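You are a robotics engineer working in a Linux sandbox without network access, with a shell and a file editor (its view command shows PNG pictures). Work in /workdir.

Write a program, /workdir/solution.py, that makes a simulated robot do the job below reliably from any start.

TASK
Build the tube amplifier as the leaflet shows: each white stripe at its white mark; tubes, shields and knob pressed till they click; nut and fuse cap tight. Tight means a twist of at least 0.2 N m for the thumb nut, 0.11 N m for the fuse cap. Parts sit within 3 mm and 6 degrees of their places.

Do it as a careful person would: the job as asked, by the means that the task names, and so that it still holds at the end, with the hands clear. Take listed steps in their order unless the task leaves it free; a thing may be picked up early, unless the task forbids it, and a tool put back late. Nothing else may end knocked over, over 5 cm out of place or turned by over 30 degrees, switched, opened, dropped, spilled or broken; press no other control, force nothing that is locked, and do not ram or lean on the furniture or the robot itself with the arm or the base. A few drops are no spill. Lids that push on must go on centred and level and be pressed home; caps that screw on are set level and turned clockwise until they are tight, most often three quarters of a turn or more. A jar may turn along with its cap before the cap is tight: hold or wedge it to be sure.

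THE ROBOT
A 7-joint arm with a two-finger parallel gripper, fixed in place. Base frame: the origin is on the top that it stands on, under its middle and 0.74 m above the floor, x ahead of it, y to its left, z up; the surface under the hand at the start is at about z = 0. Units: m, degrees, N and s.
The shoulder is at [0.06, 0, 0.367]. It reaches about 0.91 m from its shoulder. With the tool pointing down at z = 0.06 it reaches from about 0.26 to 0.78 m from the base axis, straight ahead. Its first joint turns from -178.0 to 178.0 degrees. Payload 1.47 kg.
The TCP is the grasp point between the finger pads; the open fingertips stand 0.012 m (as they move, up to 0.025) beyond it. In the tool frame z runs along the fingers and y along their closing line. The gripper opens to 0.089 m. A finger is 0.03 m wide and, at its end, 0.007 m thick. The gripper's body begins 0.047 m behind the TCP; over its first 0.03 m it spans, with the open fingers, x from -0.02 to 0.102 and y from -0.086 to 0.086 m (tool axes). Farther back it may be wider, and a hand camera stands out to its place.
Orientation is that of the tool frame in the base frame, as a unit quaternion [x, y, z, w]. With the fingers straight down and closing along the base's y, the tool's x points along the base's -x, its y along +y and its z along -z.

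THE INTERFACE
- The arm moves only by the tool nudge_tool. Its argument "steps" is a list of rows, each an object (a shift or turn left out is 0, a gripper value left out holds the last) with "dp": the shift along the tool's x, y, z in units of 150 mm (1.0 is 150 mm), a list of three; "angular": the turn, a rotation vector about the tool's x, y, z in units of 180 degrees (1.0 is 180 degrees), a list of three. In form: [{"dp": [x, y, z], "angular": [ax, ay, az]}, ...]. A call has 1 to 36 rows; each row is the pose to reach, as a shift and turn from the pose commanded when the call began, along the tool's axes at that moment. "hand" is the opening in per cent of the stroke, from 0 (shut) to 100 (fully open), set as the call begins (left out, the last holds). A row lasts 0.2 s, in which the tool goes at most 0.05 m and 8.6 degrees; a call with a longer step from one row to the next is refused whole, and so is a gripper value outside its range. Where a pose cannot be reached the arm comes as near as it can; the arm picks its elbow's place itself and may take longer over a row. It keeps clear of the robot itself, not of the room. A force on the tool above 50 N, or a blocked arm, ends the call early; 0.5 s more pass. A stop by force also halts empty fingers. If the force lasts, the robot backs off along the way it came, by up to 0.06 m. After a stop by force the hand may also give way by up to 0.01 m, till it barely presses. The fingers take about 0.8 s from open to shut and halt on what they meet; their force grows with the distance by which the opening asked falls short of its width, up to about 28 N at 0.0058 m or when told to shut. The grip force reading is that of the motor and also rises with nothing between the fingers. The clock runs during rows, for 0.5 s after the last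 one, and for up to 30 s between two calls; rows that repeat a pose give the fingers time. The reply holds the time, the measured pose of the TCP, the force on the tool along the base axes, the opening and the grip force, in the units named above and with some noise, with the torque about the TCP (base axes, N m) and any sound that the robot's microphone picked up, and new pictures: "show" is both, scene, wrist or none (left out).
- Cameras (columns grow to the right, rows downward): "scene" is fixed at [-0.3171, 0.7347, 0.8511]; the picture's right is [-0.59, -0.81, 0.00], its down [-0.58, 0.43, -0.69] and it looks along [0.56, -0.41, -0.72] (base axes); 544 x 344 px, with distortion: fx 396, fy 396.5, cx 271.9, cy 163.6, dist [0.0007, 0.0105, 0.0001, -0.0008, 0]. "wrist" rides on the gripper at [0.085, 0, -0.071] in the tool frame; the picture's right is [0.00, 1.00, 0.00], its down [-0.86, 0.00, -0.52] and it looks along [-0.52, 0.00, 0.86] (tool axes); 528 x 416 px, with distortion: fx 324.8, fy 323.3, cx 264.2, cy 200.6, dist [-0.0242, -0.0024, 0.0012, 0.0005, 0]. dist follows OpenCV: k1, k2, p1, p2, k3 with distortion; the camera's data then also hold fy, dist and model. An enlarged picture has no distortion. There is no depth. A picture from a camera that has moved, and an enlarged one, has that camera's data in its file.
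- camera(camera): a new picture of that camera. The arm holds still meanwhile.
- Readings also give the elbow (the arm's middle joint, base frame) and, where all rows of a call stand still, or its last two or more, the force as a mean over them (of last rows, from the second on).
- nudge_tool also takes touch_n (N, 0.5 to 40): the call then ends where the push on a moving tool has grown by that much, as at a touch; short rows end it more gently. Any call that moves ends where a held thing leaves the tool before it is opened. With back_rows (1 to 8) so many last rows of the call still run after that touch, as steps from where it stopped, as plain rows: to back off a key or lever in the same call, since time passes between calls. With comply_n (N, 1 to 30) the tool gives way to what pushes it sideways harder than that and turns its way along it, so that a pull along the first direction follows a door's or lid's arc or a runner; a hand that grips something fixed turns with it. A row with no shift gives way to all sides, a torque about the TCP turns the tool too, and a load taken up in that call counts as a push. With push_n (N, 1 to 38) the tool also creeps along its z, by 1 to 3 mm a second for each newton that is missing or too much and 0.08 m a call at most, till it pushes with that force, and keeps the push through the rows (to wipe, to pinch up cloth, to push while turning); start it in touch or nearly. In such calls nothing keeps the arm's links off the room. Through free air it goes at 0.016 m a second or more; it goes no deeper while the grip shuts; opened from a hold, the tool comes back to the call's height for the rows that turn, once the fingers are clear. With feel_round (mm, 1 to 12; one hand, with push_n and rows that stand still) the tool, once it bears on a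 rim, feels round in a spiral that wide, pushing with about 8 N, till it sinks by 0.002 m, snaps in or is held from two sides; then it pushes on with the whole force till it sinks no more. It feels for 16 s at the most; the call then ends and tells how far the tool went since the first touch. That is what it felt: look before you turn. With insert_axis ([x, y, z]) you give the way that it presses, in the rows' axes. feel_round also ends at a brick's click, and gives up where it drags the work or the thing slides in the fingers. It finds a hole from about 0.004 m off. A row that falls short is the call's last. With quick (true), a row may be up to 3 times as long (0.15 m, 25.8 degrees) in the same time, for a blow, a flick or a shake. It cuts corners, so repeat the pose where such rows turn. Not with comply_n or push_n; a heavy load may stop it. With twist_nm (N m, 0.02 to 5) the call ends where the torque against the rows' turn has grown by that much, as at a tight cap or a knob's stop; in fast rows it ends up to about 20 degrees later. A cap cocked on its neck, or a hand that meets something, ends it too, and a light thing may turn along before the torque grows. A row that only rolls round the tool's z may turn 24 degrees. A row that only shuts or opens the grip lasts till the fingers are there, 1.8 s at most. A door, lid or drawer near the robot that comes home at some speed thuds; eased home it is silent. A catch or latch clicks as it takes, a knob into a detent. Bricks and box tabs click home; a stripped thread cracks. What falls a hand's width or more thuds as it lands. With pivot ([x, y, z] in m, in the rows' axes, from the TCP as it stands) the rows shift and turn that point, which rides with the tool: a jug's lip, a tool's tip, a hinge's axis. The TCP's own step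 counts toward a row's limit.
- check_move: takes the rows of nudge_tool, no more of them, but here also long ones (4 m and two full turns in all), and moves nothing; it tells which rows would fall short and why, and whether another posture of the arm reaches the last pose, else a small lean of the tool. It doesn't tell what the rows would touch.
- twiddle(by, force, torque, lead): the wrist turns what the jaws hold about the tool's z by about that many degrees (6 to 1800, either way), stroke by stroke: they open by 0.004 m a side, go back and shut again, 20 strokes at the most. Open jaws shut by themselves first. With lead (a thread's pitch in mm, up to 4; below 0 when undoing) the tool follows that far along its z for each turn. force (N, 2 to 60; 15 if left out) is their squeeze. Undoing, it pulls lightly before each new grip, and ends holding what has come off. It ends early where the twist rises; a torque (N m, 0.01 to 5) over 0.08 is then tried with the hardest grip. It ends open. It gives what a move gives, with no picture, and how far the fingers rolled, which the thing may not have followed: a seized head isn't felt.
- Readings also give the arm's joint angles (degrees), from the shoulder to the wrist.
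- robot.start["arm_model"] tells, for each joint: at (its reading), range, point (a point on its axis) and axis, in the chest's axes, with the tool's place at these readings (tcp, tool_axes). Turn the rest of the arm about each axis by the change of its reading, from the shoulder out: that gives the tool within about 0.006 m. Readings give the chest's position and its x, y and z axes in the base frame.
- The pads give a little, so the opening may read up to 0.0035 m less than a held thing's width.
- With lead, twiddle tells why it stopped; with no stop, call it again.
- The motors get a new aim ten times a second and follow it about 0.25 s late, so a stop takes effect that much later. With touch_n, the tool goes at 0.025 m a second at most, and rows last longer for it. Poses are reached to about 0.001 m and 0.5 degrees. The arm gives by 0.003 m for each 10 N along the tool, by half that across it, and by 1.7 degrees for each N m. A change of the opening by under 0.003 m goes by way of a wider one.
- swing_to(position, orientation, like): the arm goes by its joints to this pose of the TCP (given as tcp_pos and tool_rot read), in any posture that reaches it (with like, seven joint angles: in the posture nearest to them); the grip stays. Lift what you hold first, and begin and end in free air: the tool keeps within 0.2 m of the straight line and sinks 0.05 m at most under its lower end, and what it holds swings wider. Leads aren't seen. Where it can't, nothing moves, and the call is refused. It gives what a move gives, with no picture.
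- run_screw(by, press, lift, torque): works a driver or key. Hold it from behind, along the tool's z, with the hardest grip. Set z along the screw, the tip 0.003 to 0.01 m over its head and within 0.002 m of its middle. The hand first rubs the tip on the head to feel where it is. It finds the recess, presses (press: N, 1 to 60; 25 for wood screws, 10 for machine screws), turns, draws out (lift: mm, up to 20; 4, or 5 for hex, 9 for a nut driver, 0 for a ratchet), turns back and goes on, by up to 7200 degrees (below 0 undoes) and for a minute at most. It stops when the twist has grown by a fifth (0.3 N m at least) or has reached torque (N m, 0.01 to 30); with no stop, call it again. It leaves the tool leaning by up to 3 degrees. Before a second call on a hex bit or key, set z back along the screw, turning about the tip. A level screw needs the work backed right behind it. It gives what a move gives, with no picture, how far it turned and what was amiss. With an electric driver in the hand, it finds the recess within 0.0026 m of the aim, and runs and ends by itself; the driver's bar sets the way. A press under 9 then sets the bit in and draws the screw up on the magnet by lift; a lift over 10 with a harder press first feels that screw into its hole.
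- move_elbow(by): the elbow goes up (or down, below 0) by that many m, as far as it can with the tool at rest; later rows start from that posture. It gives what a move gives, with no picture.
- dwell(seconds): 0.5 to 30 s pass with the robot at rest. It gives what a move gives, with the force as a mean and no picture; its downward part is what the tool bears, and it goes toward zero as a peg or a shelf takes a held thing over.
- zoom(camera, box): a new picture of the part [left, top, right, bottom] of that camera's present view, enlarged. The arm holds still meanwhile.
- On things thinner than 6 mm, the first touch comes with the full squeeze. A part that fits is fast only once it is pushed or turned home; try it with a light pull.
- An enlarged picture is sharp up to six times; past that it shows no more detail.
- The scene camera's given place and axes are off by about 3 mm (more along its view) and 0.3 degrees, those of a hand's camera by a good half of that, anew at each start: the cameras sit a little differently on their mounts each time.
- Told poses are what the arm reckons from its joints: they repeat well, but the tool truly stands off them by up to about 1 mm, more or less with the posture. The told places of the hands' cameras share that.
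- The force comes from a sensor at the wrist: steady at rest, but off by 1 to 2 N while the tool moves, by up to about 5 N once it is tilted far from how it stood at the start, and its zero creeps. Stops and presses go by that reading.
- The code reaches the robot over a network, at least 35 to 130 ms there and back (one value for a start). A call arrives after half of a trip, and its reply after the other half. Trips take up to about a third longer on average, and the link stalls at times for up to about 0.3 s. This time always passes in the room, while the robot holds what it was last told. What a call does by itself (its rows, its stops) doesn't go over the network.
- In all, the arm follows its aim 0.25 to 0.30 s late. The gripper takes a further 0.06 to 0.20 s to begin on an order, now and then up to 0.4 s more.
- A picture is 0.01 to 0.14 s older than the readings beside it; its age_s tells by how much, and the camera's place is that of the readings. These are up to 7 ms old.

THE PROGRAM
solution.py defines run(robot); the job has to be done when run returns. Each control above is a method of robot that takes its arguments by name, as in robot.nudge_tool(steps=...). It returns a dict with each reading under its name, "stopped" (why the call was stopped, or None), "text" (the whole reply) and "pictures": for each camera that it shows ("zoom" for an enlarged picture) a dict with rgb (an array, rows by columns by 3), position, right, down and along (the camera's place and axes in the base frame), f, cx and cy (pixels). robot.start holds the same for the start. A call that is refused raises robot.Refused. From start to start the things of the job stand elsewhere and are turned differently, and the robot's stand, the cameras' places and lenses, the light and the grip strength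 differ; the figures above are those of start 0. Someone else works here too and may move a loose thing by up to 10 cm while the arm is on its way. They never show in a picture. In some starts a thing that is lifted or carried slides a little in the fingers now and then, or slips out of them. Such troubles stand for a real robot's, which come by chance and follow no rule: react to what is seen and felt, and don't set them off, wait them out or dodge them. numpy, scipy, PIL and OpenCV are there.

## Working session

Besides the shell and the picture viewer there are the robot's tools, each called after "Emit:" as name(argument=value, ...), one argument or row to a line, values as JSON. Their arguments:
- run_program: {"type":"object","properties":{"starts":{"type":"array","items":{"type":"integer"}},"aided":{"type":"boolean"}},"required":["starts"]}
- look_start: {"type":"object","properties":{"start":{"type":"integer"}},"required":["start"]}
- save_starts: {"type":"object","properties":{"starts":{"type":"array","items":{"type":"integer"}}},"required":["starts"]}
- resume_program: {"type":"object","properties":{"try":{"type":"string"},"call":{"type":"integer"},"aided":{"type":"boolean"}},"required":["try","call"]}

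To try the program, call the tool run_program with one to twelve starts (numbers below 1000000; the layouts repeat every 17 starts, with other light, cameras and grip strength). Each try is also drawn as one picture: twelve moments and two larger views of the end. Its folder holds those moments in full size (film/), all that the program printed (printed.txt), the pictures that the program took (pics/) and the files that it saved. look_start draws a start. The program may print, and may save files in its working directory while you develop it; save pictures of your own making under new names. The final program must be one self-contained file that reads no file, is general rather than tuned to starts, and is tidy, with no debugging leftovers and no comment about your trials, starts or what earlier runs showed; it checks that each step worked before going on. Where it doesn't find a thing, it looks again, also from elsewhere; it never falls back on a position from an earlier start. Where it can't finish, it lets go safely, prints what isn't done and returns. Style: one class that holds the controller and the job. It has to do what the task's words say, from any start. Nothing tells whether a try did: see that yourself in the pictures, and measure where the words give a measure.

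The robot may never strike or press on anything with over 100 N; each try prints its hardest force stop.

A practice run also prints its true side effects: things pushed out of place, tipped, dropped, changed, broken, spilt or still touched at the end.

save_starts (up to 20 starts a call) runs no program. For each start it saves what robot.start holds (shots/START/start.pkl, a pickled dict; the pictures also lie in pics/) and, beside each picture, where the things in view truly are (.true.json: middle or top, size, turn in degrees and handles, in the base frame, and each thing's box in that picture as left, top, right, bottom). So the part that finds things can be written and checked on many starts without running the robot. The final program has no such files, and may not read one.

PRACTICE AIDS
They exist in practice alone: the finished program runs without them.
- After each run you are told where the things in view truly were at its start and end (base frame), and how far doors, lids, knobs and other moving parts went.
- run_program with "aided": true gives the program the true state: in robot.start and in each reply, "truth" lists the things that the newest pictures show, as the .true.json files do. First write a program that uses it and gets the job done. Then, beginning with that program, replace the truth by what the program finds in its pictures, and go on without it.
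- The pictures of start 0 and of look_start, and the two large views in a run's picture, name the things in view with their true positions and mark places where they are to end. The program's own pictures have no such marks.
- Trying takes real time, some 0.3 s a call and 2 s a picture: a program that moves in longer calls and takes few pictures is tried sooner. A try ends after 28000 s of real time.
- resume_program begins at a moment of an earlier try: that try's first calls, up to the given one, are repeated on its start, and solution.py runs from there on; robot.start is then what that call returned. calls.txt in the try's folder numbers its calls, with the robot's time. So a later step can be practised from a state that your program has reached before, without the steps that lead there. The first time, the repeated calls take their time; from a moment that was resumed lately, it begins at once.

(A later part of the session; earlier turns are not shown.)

```bash
cd /workdir && ls . src dev runs | head -150 && wc -l src/* && cat src/a_geometry.py
```

```text
.:
__pycache__
dev
pics
runs
shots
solution.py
src
start0

dev:
cal.pkl
cal.py
cam.py
data.py
e1.py
e2.py
e3.py
e4.py
e5.py
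e6.py
kin.py
kin_exp.py
lib0.py
mall.sh
mk.sh
mock.py
mont.py
ov.py
ov2.py
res.py
t1.py
t2.py
t3.py
t4.py
t5.py
t6.py
t7.py
t8.py
tables.pkl
tri.pkl
tri.py
truth.py
v1.py
v2.py
v3.py
v4.py
v5.py
v6.py
v7.py
w1.py
w10.py
w11.py
w12.py
w13.py
w14.py
w15.py
w16.py
w2.py
w3.py
w4.py
w5.py
w6.py
w7.py
w8.py
w9.py
world.py
x

runs:
002_start0
003_start5
004_start12
005_start3
005_start4
006_start10
007_start3
008_start3
009_start10
010_start12
011_start1
011_start13
011_start15
011_start8
013_start12
013_start29
013_start46
013_start63
014_start21
014_start31
014_start32
015_start32
016_start32
016_start37
016_start38
016_start39
016_start43
016_start47
017_start38
018_start38
019_start68
019_start69
019_start70
019_start71
019_start72
019_start73
019_start74
019_start75
019_start76
020_start77
020_start78
020_start79
020_start80
020_start81
020_start82
020_start83
020_start84

src:
a_geometry.py
b_vision.py
c_builder.py
y_aided.py
y_collect.py
z_log.py
  365 src/a_geometry.py
  450 src/b_vision.py
  563 src/c_builder.py
   74 src/y_aided.py
   24 src/y_collect.py
   40 src/z_log.py
 1516 total
"""Build the tube amplifier: cover, thumb nut, fuse, fuse cap, knob, tubes and shields.

Things are found by fitting their edges to the pictures. Grasps and routes are chosen with a
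sphere model of the arm. Poses are 4 x 4 frames; lengths are in metres, angles in degrees.
A part's frame lies at its foot, with z along its axis and x toward its white stripe.
"""
import itertools
from types import SimpleNamespace as Record

import cv2
import numpy as np
from scipy.spatial.transform import Rotation

SHOULDER = np.array([.06, 0, .367])
UP = np.array([0, 0, 1.])
STROKE = .089
PLAY = .012
LOOKING = .07
HOVER = .09
TABLE = (.98, .82)
STUD = (.0824, .0358)

# width: between the pads; tips: fingertip height over the foot; mounts: places on the deck;
# mouth and home: height of the foot where it first meets its mount, and when seated;
# repeat: the turn after which the part fits again (0: any).
PARTS = {
    'cover': Record(width=.056, depth=.070, height=.058, tips=.030, repeat=180,
                    mounts=[STUD], mouth=.104, home=.050),
    'thumb nut': Record(width=.027, height=.014, tips=.003, repeat=0, tight=.2, pitch=.001, thread=.006,
                        mounts=[STUD], mouth=.119, home=.108),
    'fuse': Record(width=.006, height=.032, tips=.020, repeat=0,
                   mounts=[(.0468, -.0465)], mouth=.068, home=.052),
    'fuse cap': Record(width=.026, height=.025, tips=.009, repeat=0, tight=.11, pitch=.002, thread=.0065,
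                       mounts=[(.0468, -.0465)], mouth=.0696, home=.0625),
    'knob': Record(width=.031, height=.018, tips=.004, repeat=360, mark=90, clicks=True,
                   mounts=[(.1053, -.0465)], mouth=.064, home=.053),
    'tall tube': Record(width=.035, height=.101, tips=.056, repeat=360, mark=-90, clicks=True,
                        mounts=[(-.0155, .0423), (-.088, .0423)], mouth=.063, home=.0515),
    'short tube': Record(width=.031, height=.073, tips=.038, repeat=360, mark=-90, clicks=True,
                         mounts=[(-.0155, -.0363), (-.088, -.0363)], mouth=.063, home=.0515),
    'shield': Record(width=.039, height=.078, tips=.048, repeat=0, clicks=True,
                     mounts=[(-.0155, -.0363), (-.088, -.0363)], mouth=.1245, home=.050),
}
TRANSFORMER = Record(width=.063, depth=.048, height=.104, tips=.08)


# ---------------------------------------------------------------- frames

def turn(axis, degrees):
    """A turn about 'x', 'y' or 'z'. An array of angles gives a stack of frames."""
    angle = np.radians(degrees)
    frame = np.zeros(np.shape(angle) + (4, 4)) + np.eye(4)
    i, j = {'x': (1, 2), 'y': (2, 0), 'z': (0, 1)}[axis]
    frame[..., i, i] = frame[..., j, j] = np.cos(angle)
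    frame[..., j, i], frame[..., i, j] = np.sin(angle), -np.sin(angle)
    return frame


def shift(x=0, y=0, z=0):
    offset = np.stack(np.broadcast_arrays(x, y, z), -1)
    frame = np.zeros(offset.shape[:-1] + (4, 4)) + np.eye(4)
    frame[..., :3, 3] = offset
    return frame


def spin(vector):
    """The frame of a rotation vector in radians."""
    frame = np.zeros(np.shape(vector)[:-1] + (4, 4)) + np.eye(4)
    frame[..., :3, :3] = Rotation.from_rotvec(vector).as_matrix()
    return frame


def rotation_vector(frame):
    return Rotation.from_matrix(frame[..., :3, :3]).as_rotvec()


def moved(frame, offset):
    """The frame shifted along the base axes."""
    return shift(*np.moveaxis(np.asarray(offset), -1, 0)) @ frame


def inverse(frame):
    return np.linalg.inv(frame)


def apply(frame, points):
    return np.asarray(points) @ np.swapaxes(frame[..., :3, :3], -1, -2) + frame[..., None, :3, 3]


def length(vectors):
    return np.linalg.norm(vectors, axis=-1)


def unit(vectors):
    return vectors / (length(vectors)[..., None] + 1e-12)


def dot(a, b):
    return (a * b).sum(-1)


def heading(vectors):
    return np.degrees(np.arctan2(vectors[..., 1], vectors[..., 0]))


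def wrap(degrees):
    return (degrees + 180) % 360 - 180


def is_upright(frame):
    return frame[2, 2] > .7


def middle(thing):
    height = PARTS[thing.kind].height if thing.kind in PARTS else .018
    return apply(thing.frame, [height / 2 * UP])[0]


def apart(first, second):
    """How far the points of a hand-sized thing lie apart between two frames."""
    probes = [[0, 0, 0], [0, 0, .06], [.04, 0, 0]]
    return length(apply(first, probes) - apply(second, probes)).max()


def line(start, goal, count=30):
    """Frames from start to goal along a straight line, turning evenly."""
    share = np.linspace(0, 1, count)[:, None]
    frames = start @ spin(share * rotation_vector(inverse(start) @ goal))
    frames[:, :3, 3] = start[:3, 3] + share * (goal - start)[:3, 3]
    return frames


# ---------------------------------------------------------------- solids and the arm's model

def prism(frame, size_x, size_y, low, high, corner=0., margin=.012):
    """An upright solid in `frame`; `margin` is the room that the arm likes to leave round it."""
    return Record(into=inverse(frame @ shift(z=(low + high) / 2)), corner=corner, margin=margin,
                  half=np.array([size_x / 2 - corner, size_y / 2 - corner, (high - low) / 2]))


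def cylinder(frame, width, low, high, margin=.012):
    return prism(frame, width, width, low, high, width / 2, margin)


def distance(points, solid):
    """Signed distance of points from a solid."""
    x, y, z = np.moveaxis(np.abs(apply(solid.into, points)) - solid.half, -1, 0)
    flat = np.hypot(np.maximum(x, 0), np.maximum(y, 0)) + np.minimum(np.maximum(x, y), 0)
    flat -= solid.corner
    return np.hypot(np.maximum(flat, 0), np.maximum(z, 0)) + np.minimum(np.maximum(flat, z), 0)


def solid_of(thing):
    if thing.kind in ('block', 'holder'):
        size, height = {'block': (.044, .014), 'holder': (.124, .018)}[thing.kind]
        return prism(thing.frame, size, size, 0, height, margin=.004)
    spec = PARTS[thing.kind]
    if thing.kind == 'cover':
        return prism(thing.frame, spec.width, spec.depth, 0, spec.height)
    return cylinder(thing.frame, spec.width, 0, spec.height)


def chassis_solids(chassis):
    stud = chassis @ shift(*STUD)
    core = [prism(stud, .048, .063, 0, .104, margin=.002), cylinder(stud, .006, 0, .119, .002)]
    for solid in core:
        solid.transformer = True
    return [prism(chassis, .294, .164, 0, .051, margin=.003)] + core


def mount_frame(chassis, spec, mount):
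    return chassis @ shift(*mount, spec.home) @ turn('z', getattr(spec, 'mark', 0))


def percent(opening):
    return float(np.clip(100 * opening / STROKE, 0, 100))


def fingertip(opening):
    """How far the fingertips stand beyond the TCP."""
    return np.sqrt(.055 ** 2 - (opening / 2 - .009) ** 2) - .0299


def hand_spheres(opening):
    """The hand as rows of x, y, z and radius in the tool frame."""
    tip, inner = fingertip(opening), opening / 2
    spheres = [(-.04, 0, -.095, .018), (-.04, 0, -.122, .018), (.091, 0, -.078, .022),
               (.091, 0, -.097, .022), (.05, 0, -.125, .014), (.07, 0, -.11, .014),
               (0, 0, -.072, .025), (0, 0, -.17, .045), (0, 0, -.21, .045), (0, 0, -.25, .05)]
    for side in (-1, 1):
        for back, thick in ((0, .007), (.01, .008), (.02, .013), (.03, .015), (.04, .018),
                            (.05, .026), (.061, .034)):
            spheres += [(x, side * (inner + thick), tip - back, 0) for x in (-.015, 0, .015)]
        spheres += [(x, side * inner, tip - back, 0) for x in (-.015, .015) for back in (0, .02)]
        spheres += [(0, side * (inner + .031), z, .016) for z in (-.057, -.08)]
        spheres += [(0, side * .03, -.072, .025), (0, side * .016, -.105, .038),
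                    (0, side * .016, -.135, .038)]
    return np.array(spheres)


def laden_spheres(spec, grip):
    """The hand with a part in it; `grip` is the part's frame in the tool frame."""
    if hasattr(spec, 'depth'):
        rim = [(x * spec.width / 2, y * spec.depth / 2) for x in (-1, 0, 1) for y in (-1, 0, 1)]
    else:
        rim = spec.width / 2 * turn('z', np.arange(0, 360, 45))[:, :2, 0]
    points = [(x, y, z) for x, y in rim for z in np.linspace(0, spec.height, 4)]
    return np.vstack([hand_spheres(spec.width), np.c_[apply(grip, points), np.zeros(len(points))]])


def forward(joints):
    """The tool's frames for a stack of joint angles."""
    frame = shift(*SHOULDER)
    links = [(0, 0), (0, 0), (0, 0), (.0525, .293), (-.0775, .3425), (0, 0), (-.076, .247)]
    for (x, z), axis, angle in zip(links, 'zyzyzyz', joints.T):
        frame = frame @ shift(x, 0, z) @ turn(axis, angle)
    return frame @ turn('z', 180)


def joints_for(tool):
    """Joint angles that bring the tool to this frame with the elbow up."""
    bearing = heading(tool[:3, 3] - SHOULDER)
    joints = np.array([bearing, 0, 0, 130, 0, 50, wrap(bearing - heading(tool[:3, 0]))])
    trials = np.diag([1, 1, .3, 1, 1, 1, 1])
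    for _ in range(16):
        tools = forward(np.vstack([joints, joints + trials]))
        errors = np.c_[(tool - tools)[:, :3, 3], .25 * rotation_vector(tool @ inverse(tools))]
        slopes = errors[0] - errors[1:]
        step = slopes @ np.linalg.solve(slopes.T @ slopes + 1e-7 * np.eye(6), errors[0]) @ trials
        joints = joints + step / max(1, np.abs(step).max() / 25)
    return wrap(joints + [0, 0, 0, -90, 0, 0, 0]) + [0, 0, 0, 90, 0, 0, 0]


def arm_posture(tools):
    """The elbow-up posture for a stack of tool frames: its strain and the links' spheres."""
    axis = tools[:, :3, 2]
    flange = tools[:, :3, 3] - .247 * axis - SHOULDER
    upper, fore = np.hypot(.0525, .293), np.hypot(.0775, .3425)
    hinge = unit(np.cross(UP, flange))
    for _ in range(10):
        wrist = flange + .076 * unit(np.cross(hinge, axis))
        side, span = unit(np.cross(UP, wrist)), length(wrist)
        outward = np.cross(side, UP)
        fold = np.arccos(np.clip((span ** 2 - upper ** 2 - fore ** 2) / (2 * upper * fore), -1, 1))
        pitch = (np.arctan2(dot(wrist, outward), wrist[:, 2])
                 - np.arctan2(fore * np.sin(fold), upper + fore * np.cos(fold)))
        slope = (pitch + fold + np.arctan2(.0775, .3425))[:, None]
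        forearm = np.sin(slope) * outward + np.cos(slope) * UP
        hinge = unit(hinge + unit(np.cross(forearm, axis) + .45 * side))
    elbow = upper * (np.sin(pitch)[:, None] * outward + np.cos(pitch)[:, None] * UP)
    bend = np.degrees(fold) + 22.9
    twist = np.degrees(np.arccos(np.clip(dot(hinge, side), -1, 1)))
    roll = np.degrees(np.arccos(np.clip(-dot(hinge, tools[:, :3, 1]), -1, 1)))
    strain = (twist / 70) ** 2
    for value, easy, limit in ((bend, 162, 177), (-bend, -65, -40), (twist, 80, 115),
                               (roll, 145, 169), (-length(wrist[:, :2]), -.11, -.06)):
        share = np.maximum(value - easy, 0) / (limit - easy)
        strain = strain + np.where(share < 1, 3 * share ** 2, np.inf)
    links = [(wrist, .05), ((wrist + flange) / 2, .055), (elbow, .07), (elbow - .06 * side, .06)]
    links += [(wrist - back * forearm - aside * hinge, .045) for back, aside in
              ((0, .055), (.06, .06), (.12, .04), (.18, 0), (.25, 0), (.32, 0))]
    trunk = [(0 * side, .062), (.06 * side, .06), (.3 * elbow + .04 * side, .055),
             (.6 * elbow, .055)]

    def stack(spheres):
        return np.stack([c for c, _ in spheres], 1) + SHOULDER, np.array([r for _, r in spheres])

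    return strain, stack(links), stack(trunk)


def risk(tools, spheres, solids, most_strain=np.inf):
    """What it costs to hold the tool at each of these frames; infinite where it cannot be."""
    shape, tools = tools.shape[:-2], tools.reshape(-1, 4, 4)
    strain, (links, link_radii), (trunk, trunk_radii) = arm_posture(tools)
    hand = apply(tools, spheres[:, :3])
    big = (spheres[:, 3] > 0) | (spheres[:, 2] > .025)

    def penalty(gap, margin):
        return np.where(gap > .0015, 6 * np.maximum(1 - gap / margin, 0) ** 2, np.inf)

    # The arm can turn its elbow aside for its own pole, so that only counts as strain.
    strain += 6 * np.clip(.4 - (distance(links, POLE) - link_radii).min(1) / .05, 0, None) ** 2
    gaps = length(hand[:, big, None] - trunk[:, None]) - spheres[big, 3, None] - trunk_radii
    cost = np.minimum(strain, most_strain) + penalty(gaps.min((1, 2)) - .005, .02)
    for solid in solids:
        near = np.isfinite(cost) & (distance(tools[:, :3, 3], solid) < .35)
        gap = (distance(hand[near], solid) - spheres[:, 3]).min(1, initial=1)
        cost[near] += penalty(gap, solid.margin)
        if solid.into is not POLE.into:
            cost += penalty((distance(links, solid) - link_radii).min(1), .04)
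    return cost.reshape(shape)


def way_out(tools):
    """The steepest way up that keeps a part between the open pads."""
    closing = tools[..., :3, 1]
    return unit(UP - closing * closing[..., 2:])


def grasp_options(spec, frame):
    """Tool frames in the part's frame, by yaw and by style, and what each of them costs."""
    yaws = np.arange(0, 360, 90 if hasattr(spec, 'depth') else 10)
    if is_upright(frame):
        tilts = np.array([0, 8, -8, 16, -16, 25, -25, 35, -35])
        angles = np.radians(np.abs(tilts))
        heights, bites = spec.tips + .012 * np.cos(angles) + .015 * np.sin(angles), .012
        costs = (tilts / 16) ** 2
    else:
        slants = np.array([45, 55, 65, 78, 90, 105, 120])
        tilts, shares, bites = map(np.ravel, np.meshgrid(np.r_[slants, -slants],
                                                         (.68, .5, .32), (.012, .005)))
        heights = shares * spec.height
        costs = (tilts / 70) ** 2 + 3 * (.68 - shares) + 2 * (bites < .01)
    grasps = (turn('z', yaws)[:, None] @ shift(z=heights) @ turn('x', 180) @ turn('y', tilts)
              @ shift(z=bites - fingertip(spec.width)))
    tools, hand = frame @ grasps, hand_spheres(spec.width + PLAY)
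    tips = np.vstack([hand, hand_spheres(spec.width)])
    lift = np.maximum(.003 - apply(tools, tips[tips[:, 2] > .01, :3])[..., 2].min(-1), 0)
    grasps = inverse(frame) @ moved(tools, lift[..., None] * way_out(tools))
    body = hand[hand[:, 3] > 0]
    room = distance(apply(grasps, body[:, :3]), cylinder(np.eye(4), spec.width, 0, spec.height))
    good = ((room - body[:, 3]).min(-1) > .003) & (lift < bites - .003 + .25 * bites)
    good &= (tools[..., 2, 2] < -.6) & (np.abs(tools[..., 2, 1]) < .55)
    return yaws, grasps, np.where(good, costs + 12 * tools[..., 2, 1] ** 2, np.inf)


def station_risk(tools, spec, solids, rise, costs=0.):
    """Adds the risk of coming down to a part, or leaving it, at each of these tool frames."""
    worst = np.where(np.isfinite(costs), np.zeros(tools.shape[:-2]), np.inf)
    for height, play in ((0, PLAY), (0, 0), (.015, PLAY), (.035, PLAY), (.06, PLAY), (rise, PLAY)):
        left = np.isfinite(worst)
        if left.any():
            raised = moved(tools[left], height * way_out(tools[left]))
            worst[left] = np.maximum(worst[left],
                                     risk(raised, hand_spheres(spec.width + play), solids))
    return costs + worst


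def stroke_cost(costs):
    """What screwing adds at each yaw: it needs a wide free run, most of it still ahead."""
    free = costs < costs.min(0) + 4
    ahead, behind = (np.cumprod([np.roll(free, sense * k, 0) for k in range(33)], 0).sum(0) * 10
                     for sense in (1, -1))
    return 300 / np.clip(ahead + behind - 20, 1, 320) + 60 / (ahead + 1)


def mounting_cost(chassis):
    """How awkward the whole job is with the chassis standing at this frame."""
    total, solids = 0, STAND + chassis_solids(chassis)
    for kind, spec in PARTS.items():
        for mount in spec.mounts:
            target = mount_frame(chassis, spec, mount)
            _, grasps, costs = grasp_options(spec, target)
            costs = station_risk(target @ grasps, spec, solids, spec.mouth - spec.home + .06, costs)
            if hasattr(spec, 'tight'):
                costs += stroke_cost(costs)
            total += min(costs.min(), 40) ** 2 / 8
            solids = solids + [solid_of(Record(kind=kind, frame=target))] * (kind != 'fuse') * (
                kind != 'short tube')
    return total


POLE = cylinder(shift(-.095, .17), .075, .1, 2, margin=.03)
STAND = [POLE, prism(shift(.0025, .0485), .283, .361, .06, .104, margin=.015),
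         cylinder(shift(.06), .14, 0, .115), cylinder(shift(.06), .11, .1, .33, margin=.02)]
```

```bash
cd /workdir && cat src/b_vision.py
```

```text
# ---------------------------------------------------------------- pictures

CAMERA = shift(.085, 0, -.071) @ turn('y', -31.17) @ turn('z', 90)


def project(view, points):
    """Pixel places of points, and their depths."""
    x, y, depth = np.moveaxis(apply(view.into, points), -1, 0)
    depth = np.maximum(depth, 1e-3)
    return np.stack([x, y], -1) / depth[..., None] * view.focal + view.centre, depth


def sample(image, pixels, outside=0.):
    """The image's values at these pixel places."""
    flat = pixels.reshape(-1, 2).astype(np.float32)
    grid = np.resize(flat, (len(flat) // 1000 + 1, 1000, 2))
    values = cv2.remap(image, grid, None, cv2.INTER_LINEAR, borderValue=(outside,) * 4)
    values = values.reshape((-1,) + image.shape[2:])[:len(flat)]
    return values.reshape(pixels.shape[:-1] + image.shape[2:])


def told_frame(picture):
    frame = shift(*picture['position'])
    frame[:3, :3] = Rotation.from_matrix(
        np.column_stack([picture[key] for key in ('right', 'down', 'along')])).as_matrix()
    return frame


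def make_view(picture, frame, wood=(0, 0)):
    """A picture without distortion, taken from this frame. `wood` is the table's colour."""
    focal = np.array([picture['f'], picture.get('fy', picture['f'])])
    centre = np.array([picture['cx'], picture['cy']]) - .5
    rgb = np.asarray(picture['rgb'], np.float32)
    seen = np.ones(rgb.shape[:2], np.float32)
    if picture.get('dist') is not None:
        matrix = np.array([[focal[0], 0, centre[0]], [0, focal[1], centre[1]], [0, 0, 1]])
        rgb, seen = (cv2.undistort(image, matrix, np.array(picture['dist'], float))
                     for image in (rgb, seen))
    red, green, blue = np.moveaxis(np.log(blur(rgb, .6) + 8), -1, 0)
    inside = cv2.erode(np.uint8(seen > .99), np.ones((5, 5)), borderValue=0)
    return Record(tone=np.float32(np.dstack([red - green - wood[0], blue - green - wood[1], green])),
                  frame=frame, into=inverse(frame), focal=focal, centre=centre,
                  size=np.array(seen.shape[::-1]), limit=np.float32(9 * inside), maps={})


def sees(view, points):
    """Which points the view shows."""
    pixels, depths = project(view, points)
    return (.01 < depths) & (depths < sample(view.limit, pixels))


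def blur(image, sigma):
    return cv2.GaussianBlur(image, (0, 0), sigma)


def mask_hand(view, tool, opening):
    """Mark the part of the view that the fingers hide."""
    tip = fingertip(opening)
    for side in (-1, 1):
        for sections in (((0, .007), (.022, .012), (.058, .028)), ((.055, .04), (.075, .045))):
            corners = [(x, side * (opening / 2 + y), tip - back) for back, thick in sections
                       for x in (-.015, .016) for y in (-.001, thick)]
            outline = cv2.convexHull(np.int32(project(view, apply(tool, corners))[0]))
            cv2.fillConvexPoly(view.limit, outline, 0)
    view.limit = cv2.erode(view.limit, np.ones((5, 5)))


def mask_solids(view, solids):
    """The view with a note, at each pixel, of how far it sees before a solid is in the way."""
    columns, rows = np.meshgrid(*(np.arange(1.5, size, 4) for size in view.size))
    rays = np.dstack([(np.dstack([columns, rows]) - view.centre) / view.focal, 1 + 0 * rows])
    nearest = np.full(rows.shape, 9.)
    for solid in solids:
        local = solid.into @ view.frame
        half, ways = solid.half + [solid.corner, solid.corner, 0], rays @ local[:3, :3].T + 1e-9
        walls = [(side * half - local[:3, 3]) / ways for side in (-1, 1)]
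        enter, leave = np.minimum(*walls).max(-1), np.maximum(*walls).min(-1)
        nearest = np.minimum(nearest, np.where((0 < enter) & (enter < leave), enter + .004, 9))
    nearest = cv2.resize(np.float32(nearest), view.limit.shape[::-1], interpolation=cv2.INTER_NEAREST)
    return Record(**{**vars(view), 'limit': np.minimum(view.limit, nearest), 'maps': {}})


def edge_map(view, grain):
    """The view's edges as doubled directions, at a grain given in pixels, and its depth limit."""
    grain = 2 ** (max(round(2 * np.log2(grain)), -1) / 2)
    if grain not in view.maps:
        sigma = max(.7, grain / 2)
        tone = blur(view.tone, sigma)
        across, down = (cv2.Sobel(tone, -1, *order) * np.float32([2.5, 2, 1]) * sigma ** .5 / 8
                        for order in ((1, 0), (0, 1)))
        xx, yy, xy = dot(across, across), dot(down, down), dot(across, down)
        contrast = blur(xx + yy, 2 * sigma) + .035 ** 2
        edges = blur(np.dstack([xx - yy, 2 * xy]) / contrast[..., None], .8 * grain)
        view.maps = {**dict(list(view.maps.items())[-2:]),
                     grain: np.float32(np.dstack([edges, view.limit]))}
    return view.maps[grain]


# Shapes are given in millimetres. An edge sample is a row of: place, the stretch of edge that it
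# stands for, and the normals of the two faces that meet there. A paint sample is a row of: place,
# normal, and how the colour differs from the table's wood (log of red and of blue over green).
GREY, BRASS, RED, BROWN, BEECH, CREAM = (
    (-.14, .27), (.11, -.7), (.55, .17), (.28, .1), (.08, 0), (-.07, .16))


def edge(start, end, first=UP, second=UP, weight=1., count=6):
    stretch = (np.array(end) - start) / count
    return [[*(start + (k + .5) * stretch), *(weight * stretch), *first, *second]
            for k in range(count)]


def ring(radius, z, first=UP, second=None, weight=1., at=(0, 0), count=16):
    """A circle where a flat face meets the round side, or else the second face."""
    return [[*(radius * out + [*at, z]), *(weight * 2 * np.pi * radius / count * along), *first,
             *(out if second is None else second)]
            for out, along, _ in turn('z', np.arange(count) * 360 / count)[:, :3, :3].swapaxes(1, 2)]


def flanks(radius, low, high, weight=1.):
    """The outline of a round side, for an eye toward x."""
    return [row for y in (-radius, radius) for row in edge(
        (.09 * radius, y, low), (.09 * radius, y, high), (1, 0, 0), (1, 0, 0), weight, 5)]


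def drum(radius, low, high, weight=1.):
    return (ring(radius, low, -UP, weight=weight) + flanks(radius, low, high, weight)
            + ring(radius, high, weight=weight))


def cuboid(size_x, size_y, low, high, at=(0, 0), weight=1.):
    half, rows = np.array([size_x, size_y, 0]) / 2, []
    for out, along, _ in turn('z', np.arange(0, 360, 90))[:, :3, :3].swapaxes(1, 2):
        first, last = ((out + side * along) * half + [*at, 0] for side in (-1, 1))
        rows += edge(first + high * UP, last + high * UP, out, UP, weight)
        rows += edge(first + low * UP, last + low * UP, out, -UP, weight / 2, 3)
        rows += edge(last + low * UP, last + high * UP, out, along, weight, 3)
    return rows


def top_paint(colour, radius, z, at=(0, 0), count=4, face=UP):
    return [[*(radius * out + [*at, z]), *face, *colour]
            for out in turn('z', 45 + np.arange(count) * 360 / count)[:, :3, 0]]


def side_paint(colour, radius, *heights):
    return [[*(radius * out + z * UP), *(out - .4 * np.array([1, 0, 0])), *colour]
            for z in heights for out in turn('z', [-35, 35])[:, :3, 0]]


def shape(edges, paint, key, is_round=True):
    """`key` is the height of a spot on the axis near which the thing always shows edges."""
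    edges, paint = np.array(edges, float), np.array(paint, float)
    edges[:, :6] /= 1000
    paint[:, :3] /= 1000
    return Record(edges=edges, paint=paint, key=key / 1000, is_round=is_round,
                  total=length(edges[:, 3:6]).sum())


def tube(glass, plate, micas, getter, base):
    edges = (drum(15.3, 13.6, 30) + flanks(glass, 39, getter[1] - 6, .4) + flanks(plate, *micas, .7)
             + flanks(9.5, 2, 13, .3) + ring(*getter, UP, -UP, 1.3))
    for z in micas:
        edges += ring(.855 * glass, z, UP, -UP, .6)
    paint = top_paint(GREY, 4, getter[1] + 3) + side_paint(GREY, 4, *np.linspace(*micas, 4)[1:3])
    return shape(edges, paint + side_paint(base, 15.4, 17, 24), 31)


def chassis_shape(taken=()):
    """The chassis without the mounts that are taken."""
    def is_free(at):
        return all(length(np.array(at) - 1000 * np.array(mount)) > 5 for mount in taken)

    edges, paint = cuboid(269, 158.4, 49.9, 50, (.5, 0), .4), []
    for x, y in 1000 * np.array(PARTS['tall tube'].mounts + PARTS['short tube'].mounts):
        edges += cuboid(4.3, 9.3, 49.9, 50, (x, y - 25.9))[::2]
        if is_free((x, y)):
            edges += ring(16.7, 63, UP, UP, 2, (x, y))
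            paint += top_paint(CREAM, 13, 63, (x, y))
    if is_free((46.8, -46.5)):
        edges += ring(8, 68.6, UP, UP, 2, (46.8, -46.5))
    size = (47, 61, 50, 104) if is_free((82.4, 35.8)) else (55, 69, 50, 108)
    edges += cuboid(*size, (82.4, 35.8), .3) + cuboid(4.3, 9.3, 49.9, 50, (105.2, -23))
    return shape(edges, paint + top_paint(GREY, 15, 50, (-52, 3)), 63, False)


def leaflet_shape():
    corners = np.array([(-210, -94, 0), (210, -94, 0), (210, 48, 265), (-210, 48, 265)])
    front = (0, -.88, .47)
    edges = [row for k in range(4) for row in edge(corners[k - 1], corners[k], front, UP, count=16)]
    paint = [[*(row[:3] + .04 * (corners.mean(0) - row[:3])), *front, *GREY] for row in edges]
    return shape(edges, paint, 0, False)


HOLES = [(x, y) for x in (-35, 35) for y in (-35, 35)]
SHAPES = {
    'cover': shape(cuboid(55, 69, 0, 57.6) + ring(3.6, 58, UP, UP, 2),
                   top_paint(RED, 24, 58, count=8), 58, False),
    'thumb nut': shape(drum(13.6, 3.3, 13.8) + ring(3.4, 13.8, UP, UP, count=8),
                       top_paint(BRASS, 8, 14) + top_paint(BRASS, 8, 0, face=-UP), 14),
    'fuse': shape(drum(3.1, 25.7, 31.4) + flanks(3, 14, 25) + ring(2.5, 32, UP, UP),
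                  top_paint(GREY, 0, 32, count=1), 30),
    'fuse cap': shape(drum(12.7, 0, 23.7) + ring(11.5, 25, UP, UP, .5), top_paint(GREY, 7, 25), 25),
    'knob': shape(drum(15.4, 0, 16.7) + ring(14.2, 18, UP, UP, .5),
                  top_paint(BROWN, 9, 18) + side_paint(BROWN, 15, 8), 18),
    'tall tube': tube(17.9, 10.1, (41, 84.2), (12.7, 97), BROWN),
    'short tube': tube(14.1, 6, (41.2, 56.5), (9.9, 70), GREY),
    'shield': shape(ring(19.9, 77.6) + ring(17, 78, UP, UP) + flanks(19.8, 0, 78, .5)
                    + ring(19.9, 0, -UP, weight=.5), top_paint(GREY, 18.4, 78, count=8), 78),
    'block': shape(cuboid(44, 44, 0, 14), top_paint(BEECH, 20, 14, count=8), 14, False),
    'holder': shape(cuboid(124, 124, 0, 18) + [row for hole in HOLES
                                               for row in ring(9.8, 18, UP, UP, 1.5, hole, 8)],
                    top_paint(BEECH, 22, 18, count=8) + top_paint(BEECH, 72, 18), 18, False),
    'socket': shape(ring(16.7, 63, UP, UP), top_paint(CREAM, 11, 63), 63),
    'chassis': chassis_shape(),
    'leaflet': leaflet_shape(),
}


def match(form, frames, views, grain):
    """How well the views show the shape at each of these frames: by its edges, by its colours."""
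    if frames[..., 0, 0].size > 4000:
        chunks = np.array_split(frames.reshape(-1, 4, 4), frames[..., 0, 0].size // 3000 + 1)
        scores = np.hstack([match(form, chunk, views, grain) for chunk in chunks])
        return scores.reshape((2,) + frames.shape[:-2])
    stack, sums = frames.reshape(-1, 4, 4), np.zeros((4, frames[..., 0, 0].size))
    for view in views:
        pixels, depths = project(view, stack[:, :3, 3] + form.key * stack[:, :3, 2])
        near = (np.abs(pixels - view.size / 2) < view.size / 2
                + .04 * view.focal / np.maximum(depths, .1)[:, None]).all(-1) & (depths > .04)
        if not near.any():
            continue
        poses = stack[near]
        eyes = dot(poses[:, :3, :3].swapaxes(1, 2), (view.frame - poses)[:, None, :3, 3])
        if form.is_round:
            poses = poses @ turn('z', heading(eyes))
            eyes = np.c_[length(eyes[:, :2]), 0 * eyes[:, 1], eyes[:, 2]]
        lens = np.c_[np.diag(view.focal), view.centre]
        lens = np.float32(np.vstack([lens, UP]) @ (view.into @ poses)[:, :3]).swapaxes(0, 1)
        edges = edge_map(view, grain * view.focal[0] / np.median(depths[near]))

        def facing(places, normals):
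            return np.float32(eyes) @ np.float32(normals.T) > dot(places, normals)

        def look(image, places):
            x, y, depth = lens @ np.float32(np.c_[places, np.ones(len(places))].T)
            depth = np.maximum(depth, .01)
            x, y = x / depth, y / depth
            return x, y, depth, *cv2.split(cv2.remap(image, x, y, cv2.INTER_LINEAR))

        places, stretches, *normals = np.split(form.edges, 4, 1)
        x, y, depth, even, odd, limit = look(edges, places)
        dx, dy, dz = lens[..., :3] @ np.float32(stretches.T / view.focal[0])
        dx, dy = dx - x * dz, dy - y * dz
        size = np.sqrt(dx * dx + dy * dy) + 1e-9
        seen = (depth < limit) & (facing(places, normals[0]) | facing(places, normals[1]))
        sums[0, near] += (seen * (even * (dy * dy - dx * dx) - 2 * odd * dx * dy) / size).sum(1)
        sums[1, near] += (seen * size).sum(1)
        places, normals, colours = np.split(form.paint, [3, 6], 1)
        x, y, depth, red, blue, _ = look(view.tone, places)
        seen = (depth < cv2.remap(view.limit, x, y, cv2.INTER_NEAREST)) & facing(places, normals)
        a, b = np.float32(colours.T / dot(colours, colours))
        alike = np.clip(1.5 * (red * a + blue * b), -.5, 1) - np.abs(red * b - blue * a).clip(.3, 1.3)
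        sums[2, near] += (seen * (alike + .3)).sum(1)
        sums[3, near] += seen.sum(1)
    scores = sums[::2] / (sums[1::2] + [[.4 * form.total], [.2 * len(form.paint)]])
    return scores.reshape((2,) + frames.shape[:-2])


def refine(form, frames, views, freedom, grains, axes=None):
    """Fit a stack of frames to the views. Returns the frames and their scores.

    `freedom` holds the first steps along and about x, y and z, in the base's or in other `axes`.
    """
    random, axes = np.random.default_rng(0), np.eye(3) if axes is None else axes[:3, :3]
    pivots = shift(*(frames[:, :3, 3] + form.key * frames[:, :3, 2]).T)[:, None]
    steps = np.diag(np.r_[freedom[:3], np.radians(freedom[3:])])
    mean, spread = np.zeros((len(frames), 1, 6)), np.array([steps] * len(frames))
    count = 25 * np.count_nonzero(freedom)
    weights = np.log(count // 5 + .5) - np.log(np.arange(1, count // 5 + 1))
    weights = (weights / weights.sum())[:, None]

    def placed(changes):
        turns = spin((changes[..., 3:] @ axes.T).reshape(-1, 3)).reshape(changes.shape[:2] + (4, 4))
        return moved(pivots @ turns @ inverse(pivots) @ frames[:, None], changes[..., :3] @ axes.T)

    for grain in np.repeat(grains, 3):
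        trials = random.normal(size=(count, spread.shape[1])) @ spread
        edges, colours = match(form, placed(mean + trials), views, grain)
        order = np.argsort(-edges - .1 * colours, 1)[:, :len(weights), None]
        best = np.take_along_axis(trials, order, 1)
        mean = mean + (weights * best).sum(1, keepdims=True)
        spread = np.concatenate([.9 * np.sqrt(weights) * best, .4 * spread], 1)
    frames = placed(mean)[:, 0]
    return frames, match(form, frames, views, .001)


def resting_frames(kind, lying):
    """The ways in which a thing rests on a flat place, with its key spot over the origin."""
    form = SHAPES[kind]
    if not lying:
        return turn('z', np.arange(0, 1 if form.is_round else 180 if kind == 'cover' else 90, 9.))
    slope = 93 if kind == 'short tube' else 90
    return (shift(z=PARTS[kind].width / 2) @ turn('z', np.arange(0, 360, 10.)) @ turn('y', slope)
            @ shift(z=-form.key))


def busiest(places, views, count):
    """The places round which the views show most edges."""
    busy, seen = 0, .2
    for view in views:
        (pixels, depths), visible = project(view, places), sees(view, places)
        if visible.any():
            scale = view.focal[0] / np.median(depths[visible])
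            energy = blur(length(edge_map(view, .001 * scale)[..., :2]), .011 * scale)
            busy, seen = busy + visible * sample(energy, pixels), seen + visible
    return np.argsort(-busy / seen + np.zeros(len(places)))[:count]


def detect(kind, lying, places, views, count):
    """The likeliest things of a kind that rest on these places."""
    form, rests = SHAPES[kind], resting_frames(kind, lying)
    if kind in PARTS:
        keys = places + apply(rests[0], [form.key * UP])
        places = places[busiest(keys, views, max(len(places) // 10, 10000 // len(rests)))]
    frames = shift(*places.T)[:, None] @ rests
    edges, colours = match(form, frames, views, .0025 if kind != 'holder' else .004)
    scores, chosen = edges + .12 * colours, []
    while len(chosen) < count and scores.max(initial=0) > 0:
        place, rest = np.unravel_index(scores.argmax(), scores.shape)
        chosen.append(frames[place, rest])
        alike = dot(rests[:, :3, 2], rests[rest, :3, 2]) > .8
        scores[np.ix_(length(places - places[place]) < .012, alike)] = 0
    if not chosen:
        return []
    frames, scores = refine(form, np.array(chosen), views,
                            [.002, .002, 0, 0, 0, 4 * (len(rests) > 1)], (.002, .001))
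    return [Record(kind=kind, frame=frame, scores=score) for frame, score in zip(frames, scores.T)]


def find_stripe(thing, views):
    """The turn about its axis that brings the thing's x to its white stripe, and the contrast."""
    yaws = np.arange(360.)
    outward = turn('z', yaws)[:, None, :3, 0]
    if thing.kind == 'knob':
        places, normals = outward * np.linspace(.008, .013, 6)[:, None] + .018 * UP, UP
    else:
        places, normals = outward * .0156 + np.linspace(.017, .029, 6)[:, None] * UP, outward
    places, normals = apply(thing.frame, places), normals @ thing.frame[:3, :3].T
    total, weight = 0, .3
    for view in views:
        light = sample(view.tone[..., 2], project(view, places)[0])
        light = np.mean([np.roll(light, step, 0) for step in range(-4, 5)], 0)
        facing = dot(unit(view.frame[:3, 3] - places), normals)
        facing = np.clip(facing - .1, 0, 1) * sees(view, places)
        facing = np.minimum(np.roll(facing, 14, 0), np.roll(facing, -14, 0))
        beside = np.maximum(np.roll(light, 17, 0), np.roll(light, -17, 0))
        total, weight = total + (facing * (light - beside)).sum(1), weight + facing.sum(1)
    contrast = np.roll(total / weight, 180 - np.argmax(total / weight))
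    peak = np.maximum(contrast - contrast.max() / 2, 0)[165:196]
    yaw = np.argmax(total / weight) + np.average(np.arange(-15, 16), weights=peak + 1e-9)
    return yaw, contrast.max(), np.r_[contrast[:150], contrast[210:]].max()


def best_fit(form, frames, views, grain):
    """The best of many frames for a large thing that stands on the table, and its edge score."""
    frames = frames.reshape(-1, 4, 4)
    edges, colours = match(form, frames, views, grain)
    frames, scores = refine(form, frames[np.argsort(-edges - .1 * colours)[:12]], views,
                            [grain, grain, 0, 0, 0, 1.5], (grain, grain / 2, .002))
    return frames[scores[0].argmax()], scores[0].max()


def find_chassis(views):
    """Search all round the robot for sockets, and fit the chassis to them."""
    ticks = np.arange(-.6, .6, .005)
    places = np.array([(x, y, 0) for x in ticks for y in ticks if .1 < np.hypot(x, y) < .6])
    sockets = np.array([thing.frame for thing in detect('socket', False, places, views, 24)])
    mounts = np.array(PARTS['tall tube'].mounts + PARTS['short tube'].mounts)
    poses = turn('z', np.arange(0, 360, 3.))[:, None] @ shift(*-mounts.T)
    return best_fit(SHAPES['chassis'], sockets[:, None, None] @ poses, views, .004)


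def find_leaflet(views, table):
    ticks = np.arange(-.2, .2, .01)
    places = shift(*np.meshgrid(ticks, .25 + ticks / 2))[..., None, :, :]
    return best_fit(SHAPES['leaflet'], table @ places @ turn('z', np.arange(-12, 13, 2)), views, .008)


def camera_correction(views, chassis):
    """How the hand camera truly sits on its mount, from views of the chassis at rest.

    Returns that as a frame in the camera's told axes, and the frame of the chassis.
    """
    rows = [np.c_[np.zeros((6, 2)), np.diag([1 / .003] * 3 + [1 / .003] * 3), np.zeros(6)]]
    spot, yaws = shift(-.05, 0, .06), []
    for view in views:
        if not sees(view, apply(chassis @ spot, [(-.04, 0, 0), (.04, 0, 0), (0, .04, 0)])).all():
            continue
        (frame,), (edges, _) = refine(SHAPES['chassis'], chassis[None], [view],
                                      [.004, .004, .002, 0, 0, 1], (.003, .0015, .0007, .0004))
        if edges > .5:
            seen, axes = (view.into @ frame @ spot)[:3, 3], view.into[:3, :3]
            weight = (np.eye(3) - .75 * np.outer(unit(seen), unit(seen))) / (.001 * seen[2])
            rows.append(weight @ np.c_[axes[:, :2], -np.eye(3), np.cross(np.eye(3), seen),
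                                       axes @ ((frame - chassis) @ spot)[:3, 3]])
            yaws.append(heading((inverse(chassis) @ frame)[:3, 0]))
    if len(yaws) < 3:
        raise RuntimeError('the chassis is not seen well enough')
    rows = np.vstack(rows)
    fit = np.linalg.lstsq(rows[:, :-1], rows[:, -1], rcond=None)[0]
    return (shift(*fit[2:5]) @ spin(fit[5:]),
            shift(*fit[:2]) @ chassis @ spot @ turn('z', np.median(yaws)) @ inverse(spot))


def blocked(points, eye, solids):
    """Which points are hidden from the eye."""
    steps = np.geomspace(.002, .3, 36)[:, None, None]
    way = eye - points
    rays = points + np.minimum(steps, length(way)[:, None] - .03) * unit(way)
    hidden = np.zeros(len(points), bool)
    for solid in solids:
        hidden |= (distance(rays, solid) < -.0005).any(0)
    return hidden


def find_table(views, chassis):
    """The frame of the table top, which carries the chassis near its middle."""
    step = .005
    ticks = np.arange(-120, 121) * step
    grid = np.stack([*np.meshgrid(ticks, ticks), np.zeros((len(ticks),) * 2)], -1)
    warmth = [blur(np.exp(view.tone[..., 2]) * (view.tone[..., 0] - 2 * view.tone[..., 1]), 1)
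              for view in views]
    best = (-np.inf, None)
    for yaw in range(-36, 37):
        frame, profiles = chassis @ turn('z', yaw), np.zeros((2, len(ticks) - 4))
        for view, image in zip(views, warmth):
            top = sample(image, project(view, apply(frame, grid))[0], np.nan)
            for profile, part in zip(profiles, (top, top.T)):
                profile += np.nan_to_num(part[:, :-4] - part[:, 4:]).clip(-30, 30).sum(0)
        score, middle = 0, []
        for profile, size in zip(profiles, TABLE):
            span = round(size / step)
            centres = ticks[2:-2 - span] + size / 2
            fit = np.where(np.abs(centres) < .1, profile[span:] - profile[:-span], -np.inf)
            score += fit.max()
            middle.append(centres[fit.argmax()])
        best = max(best, (score, frame @ shift(*middle)), key=lambda entry: entry[0])
    return best[1]
```

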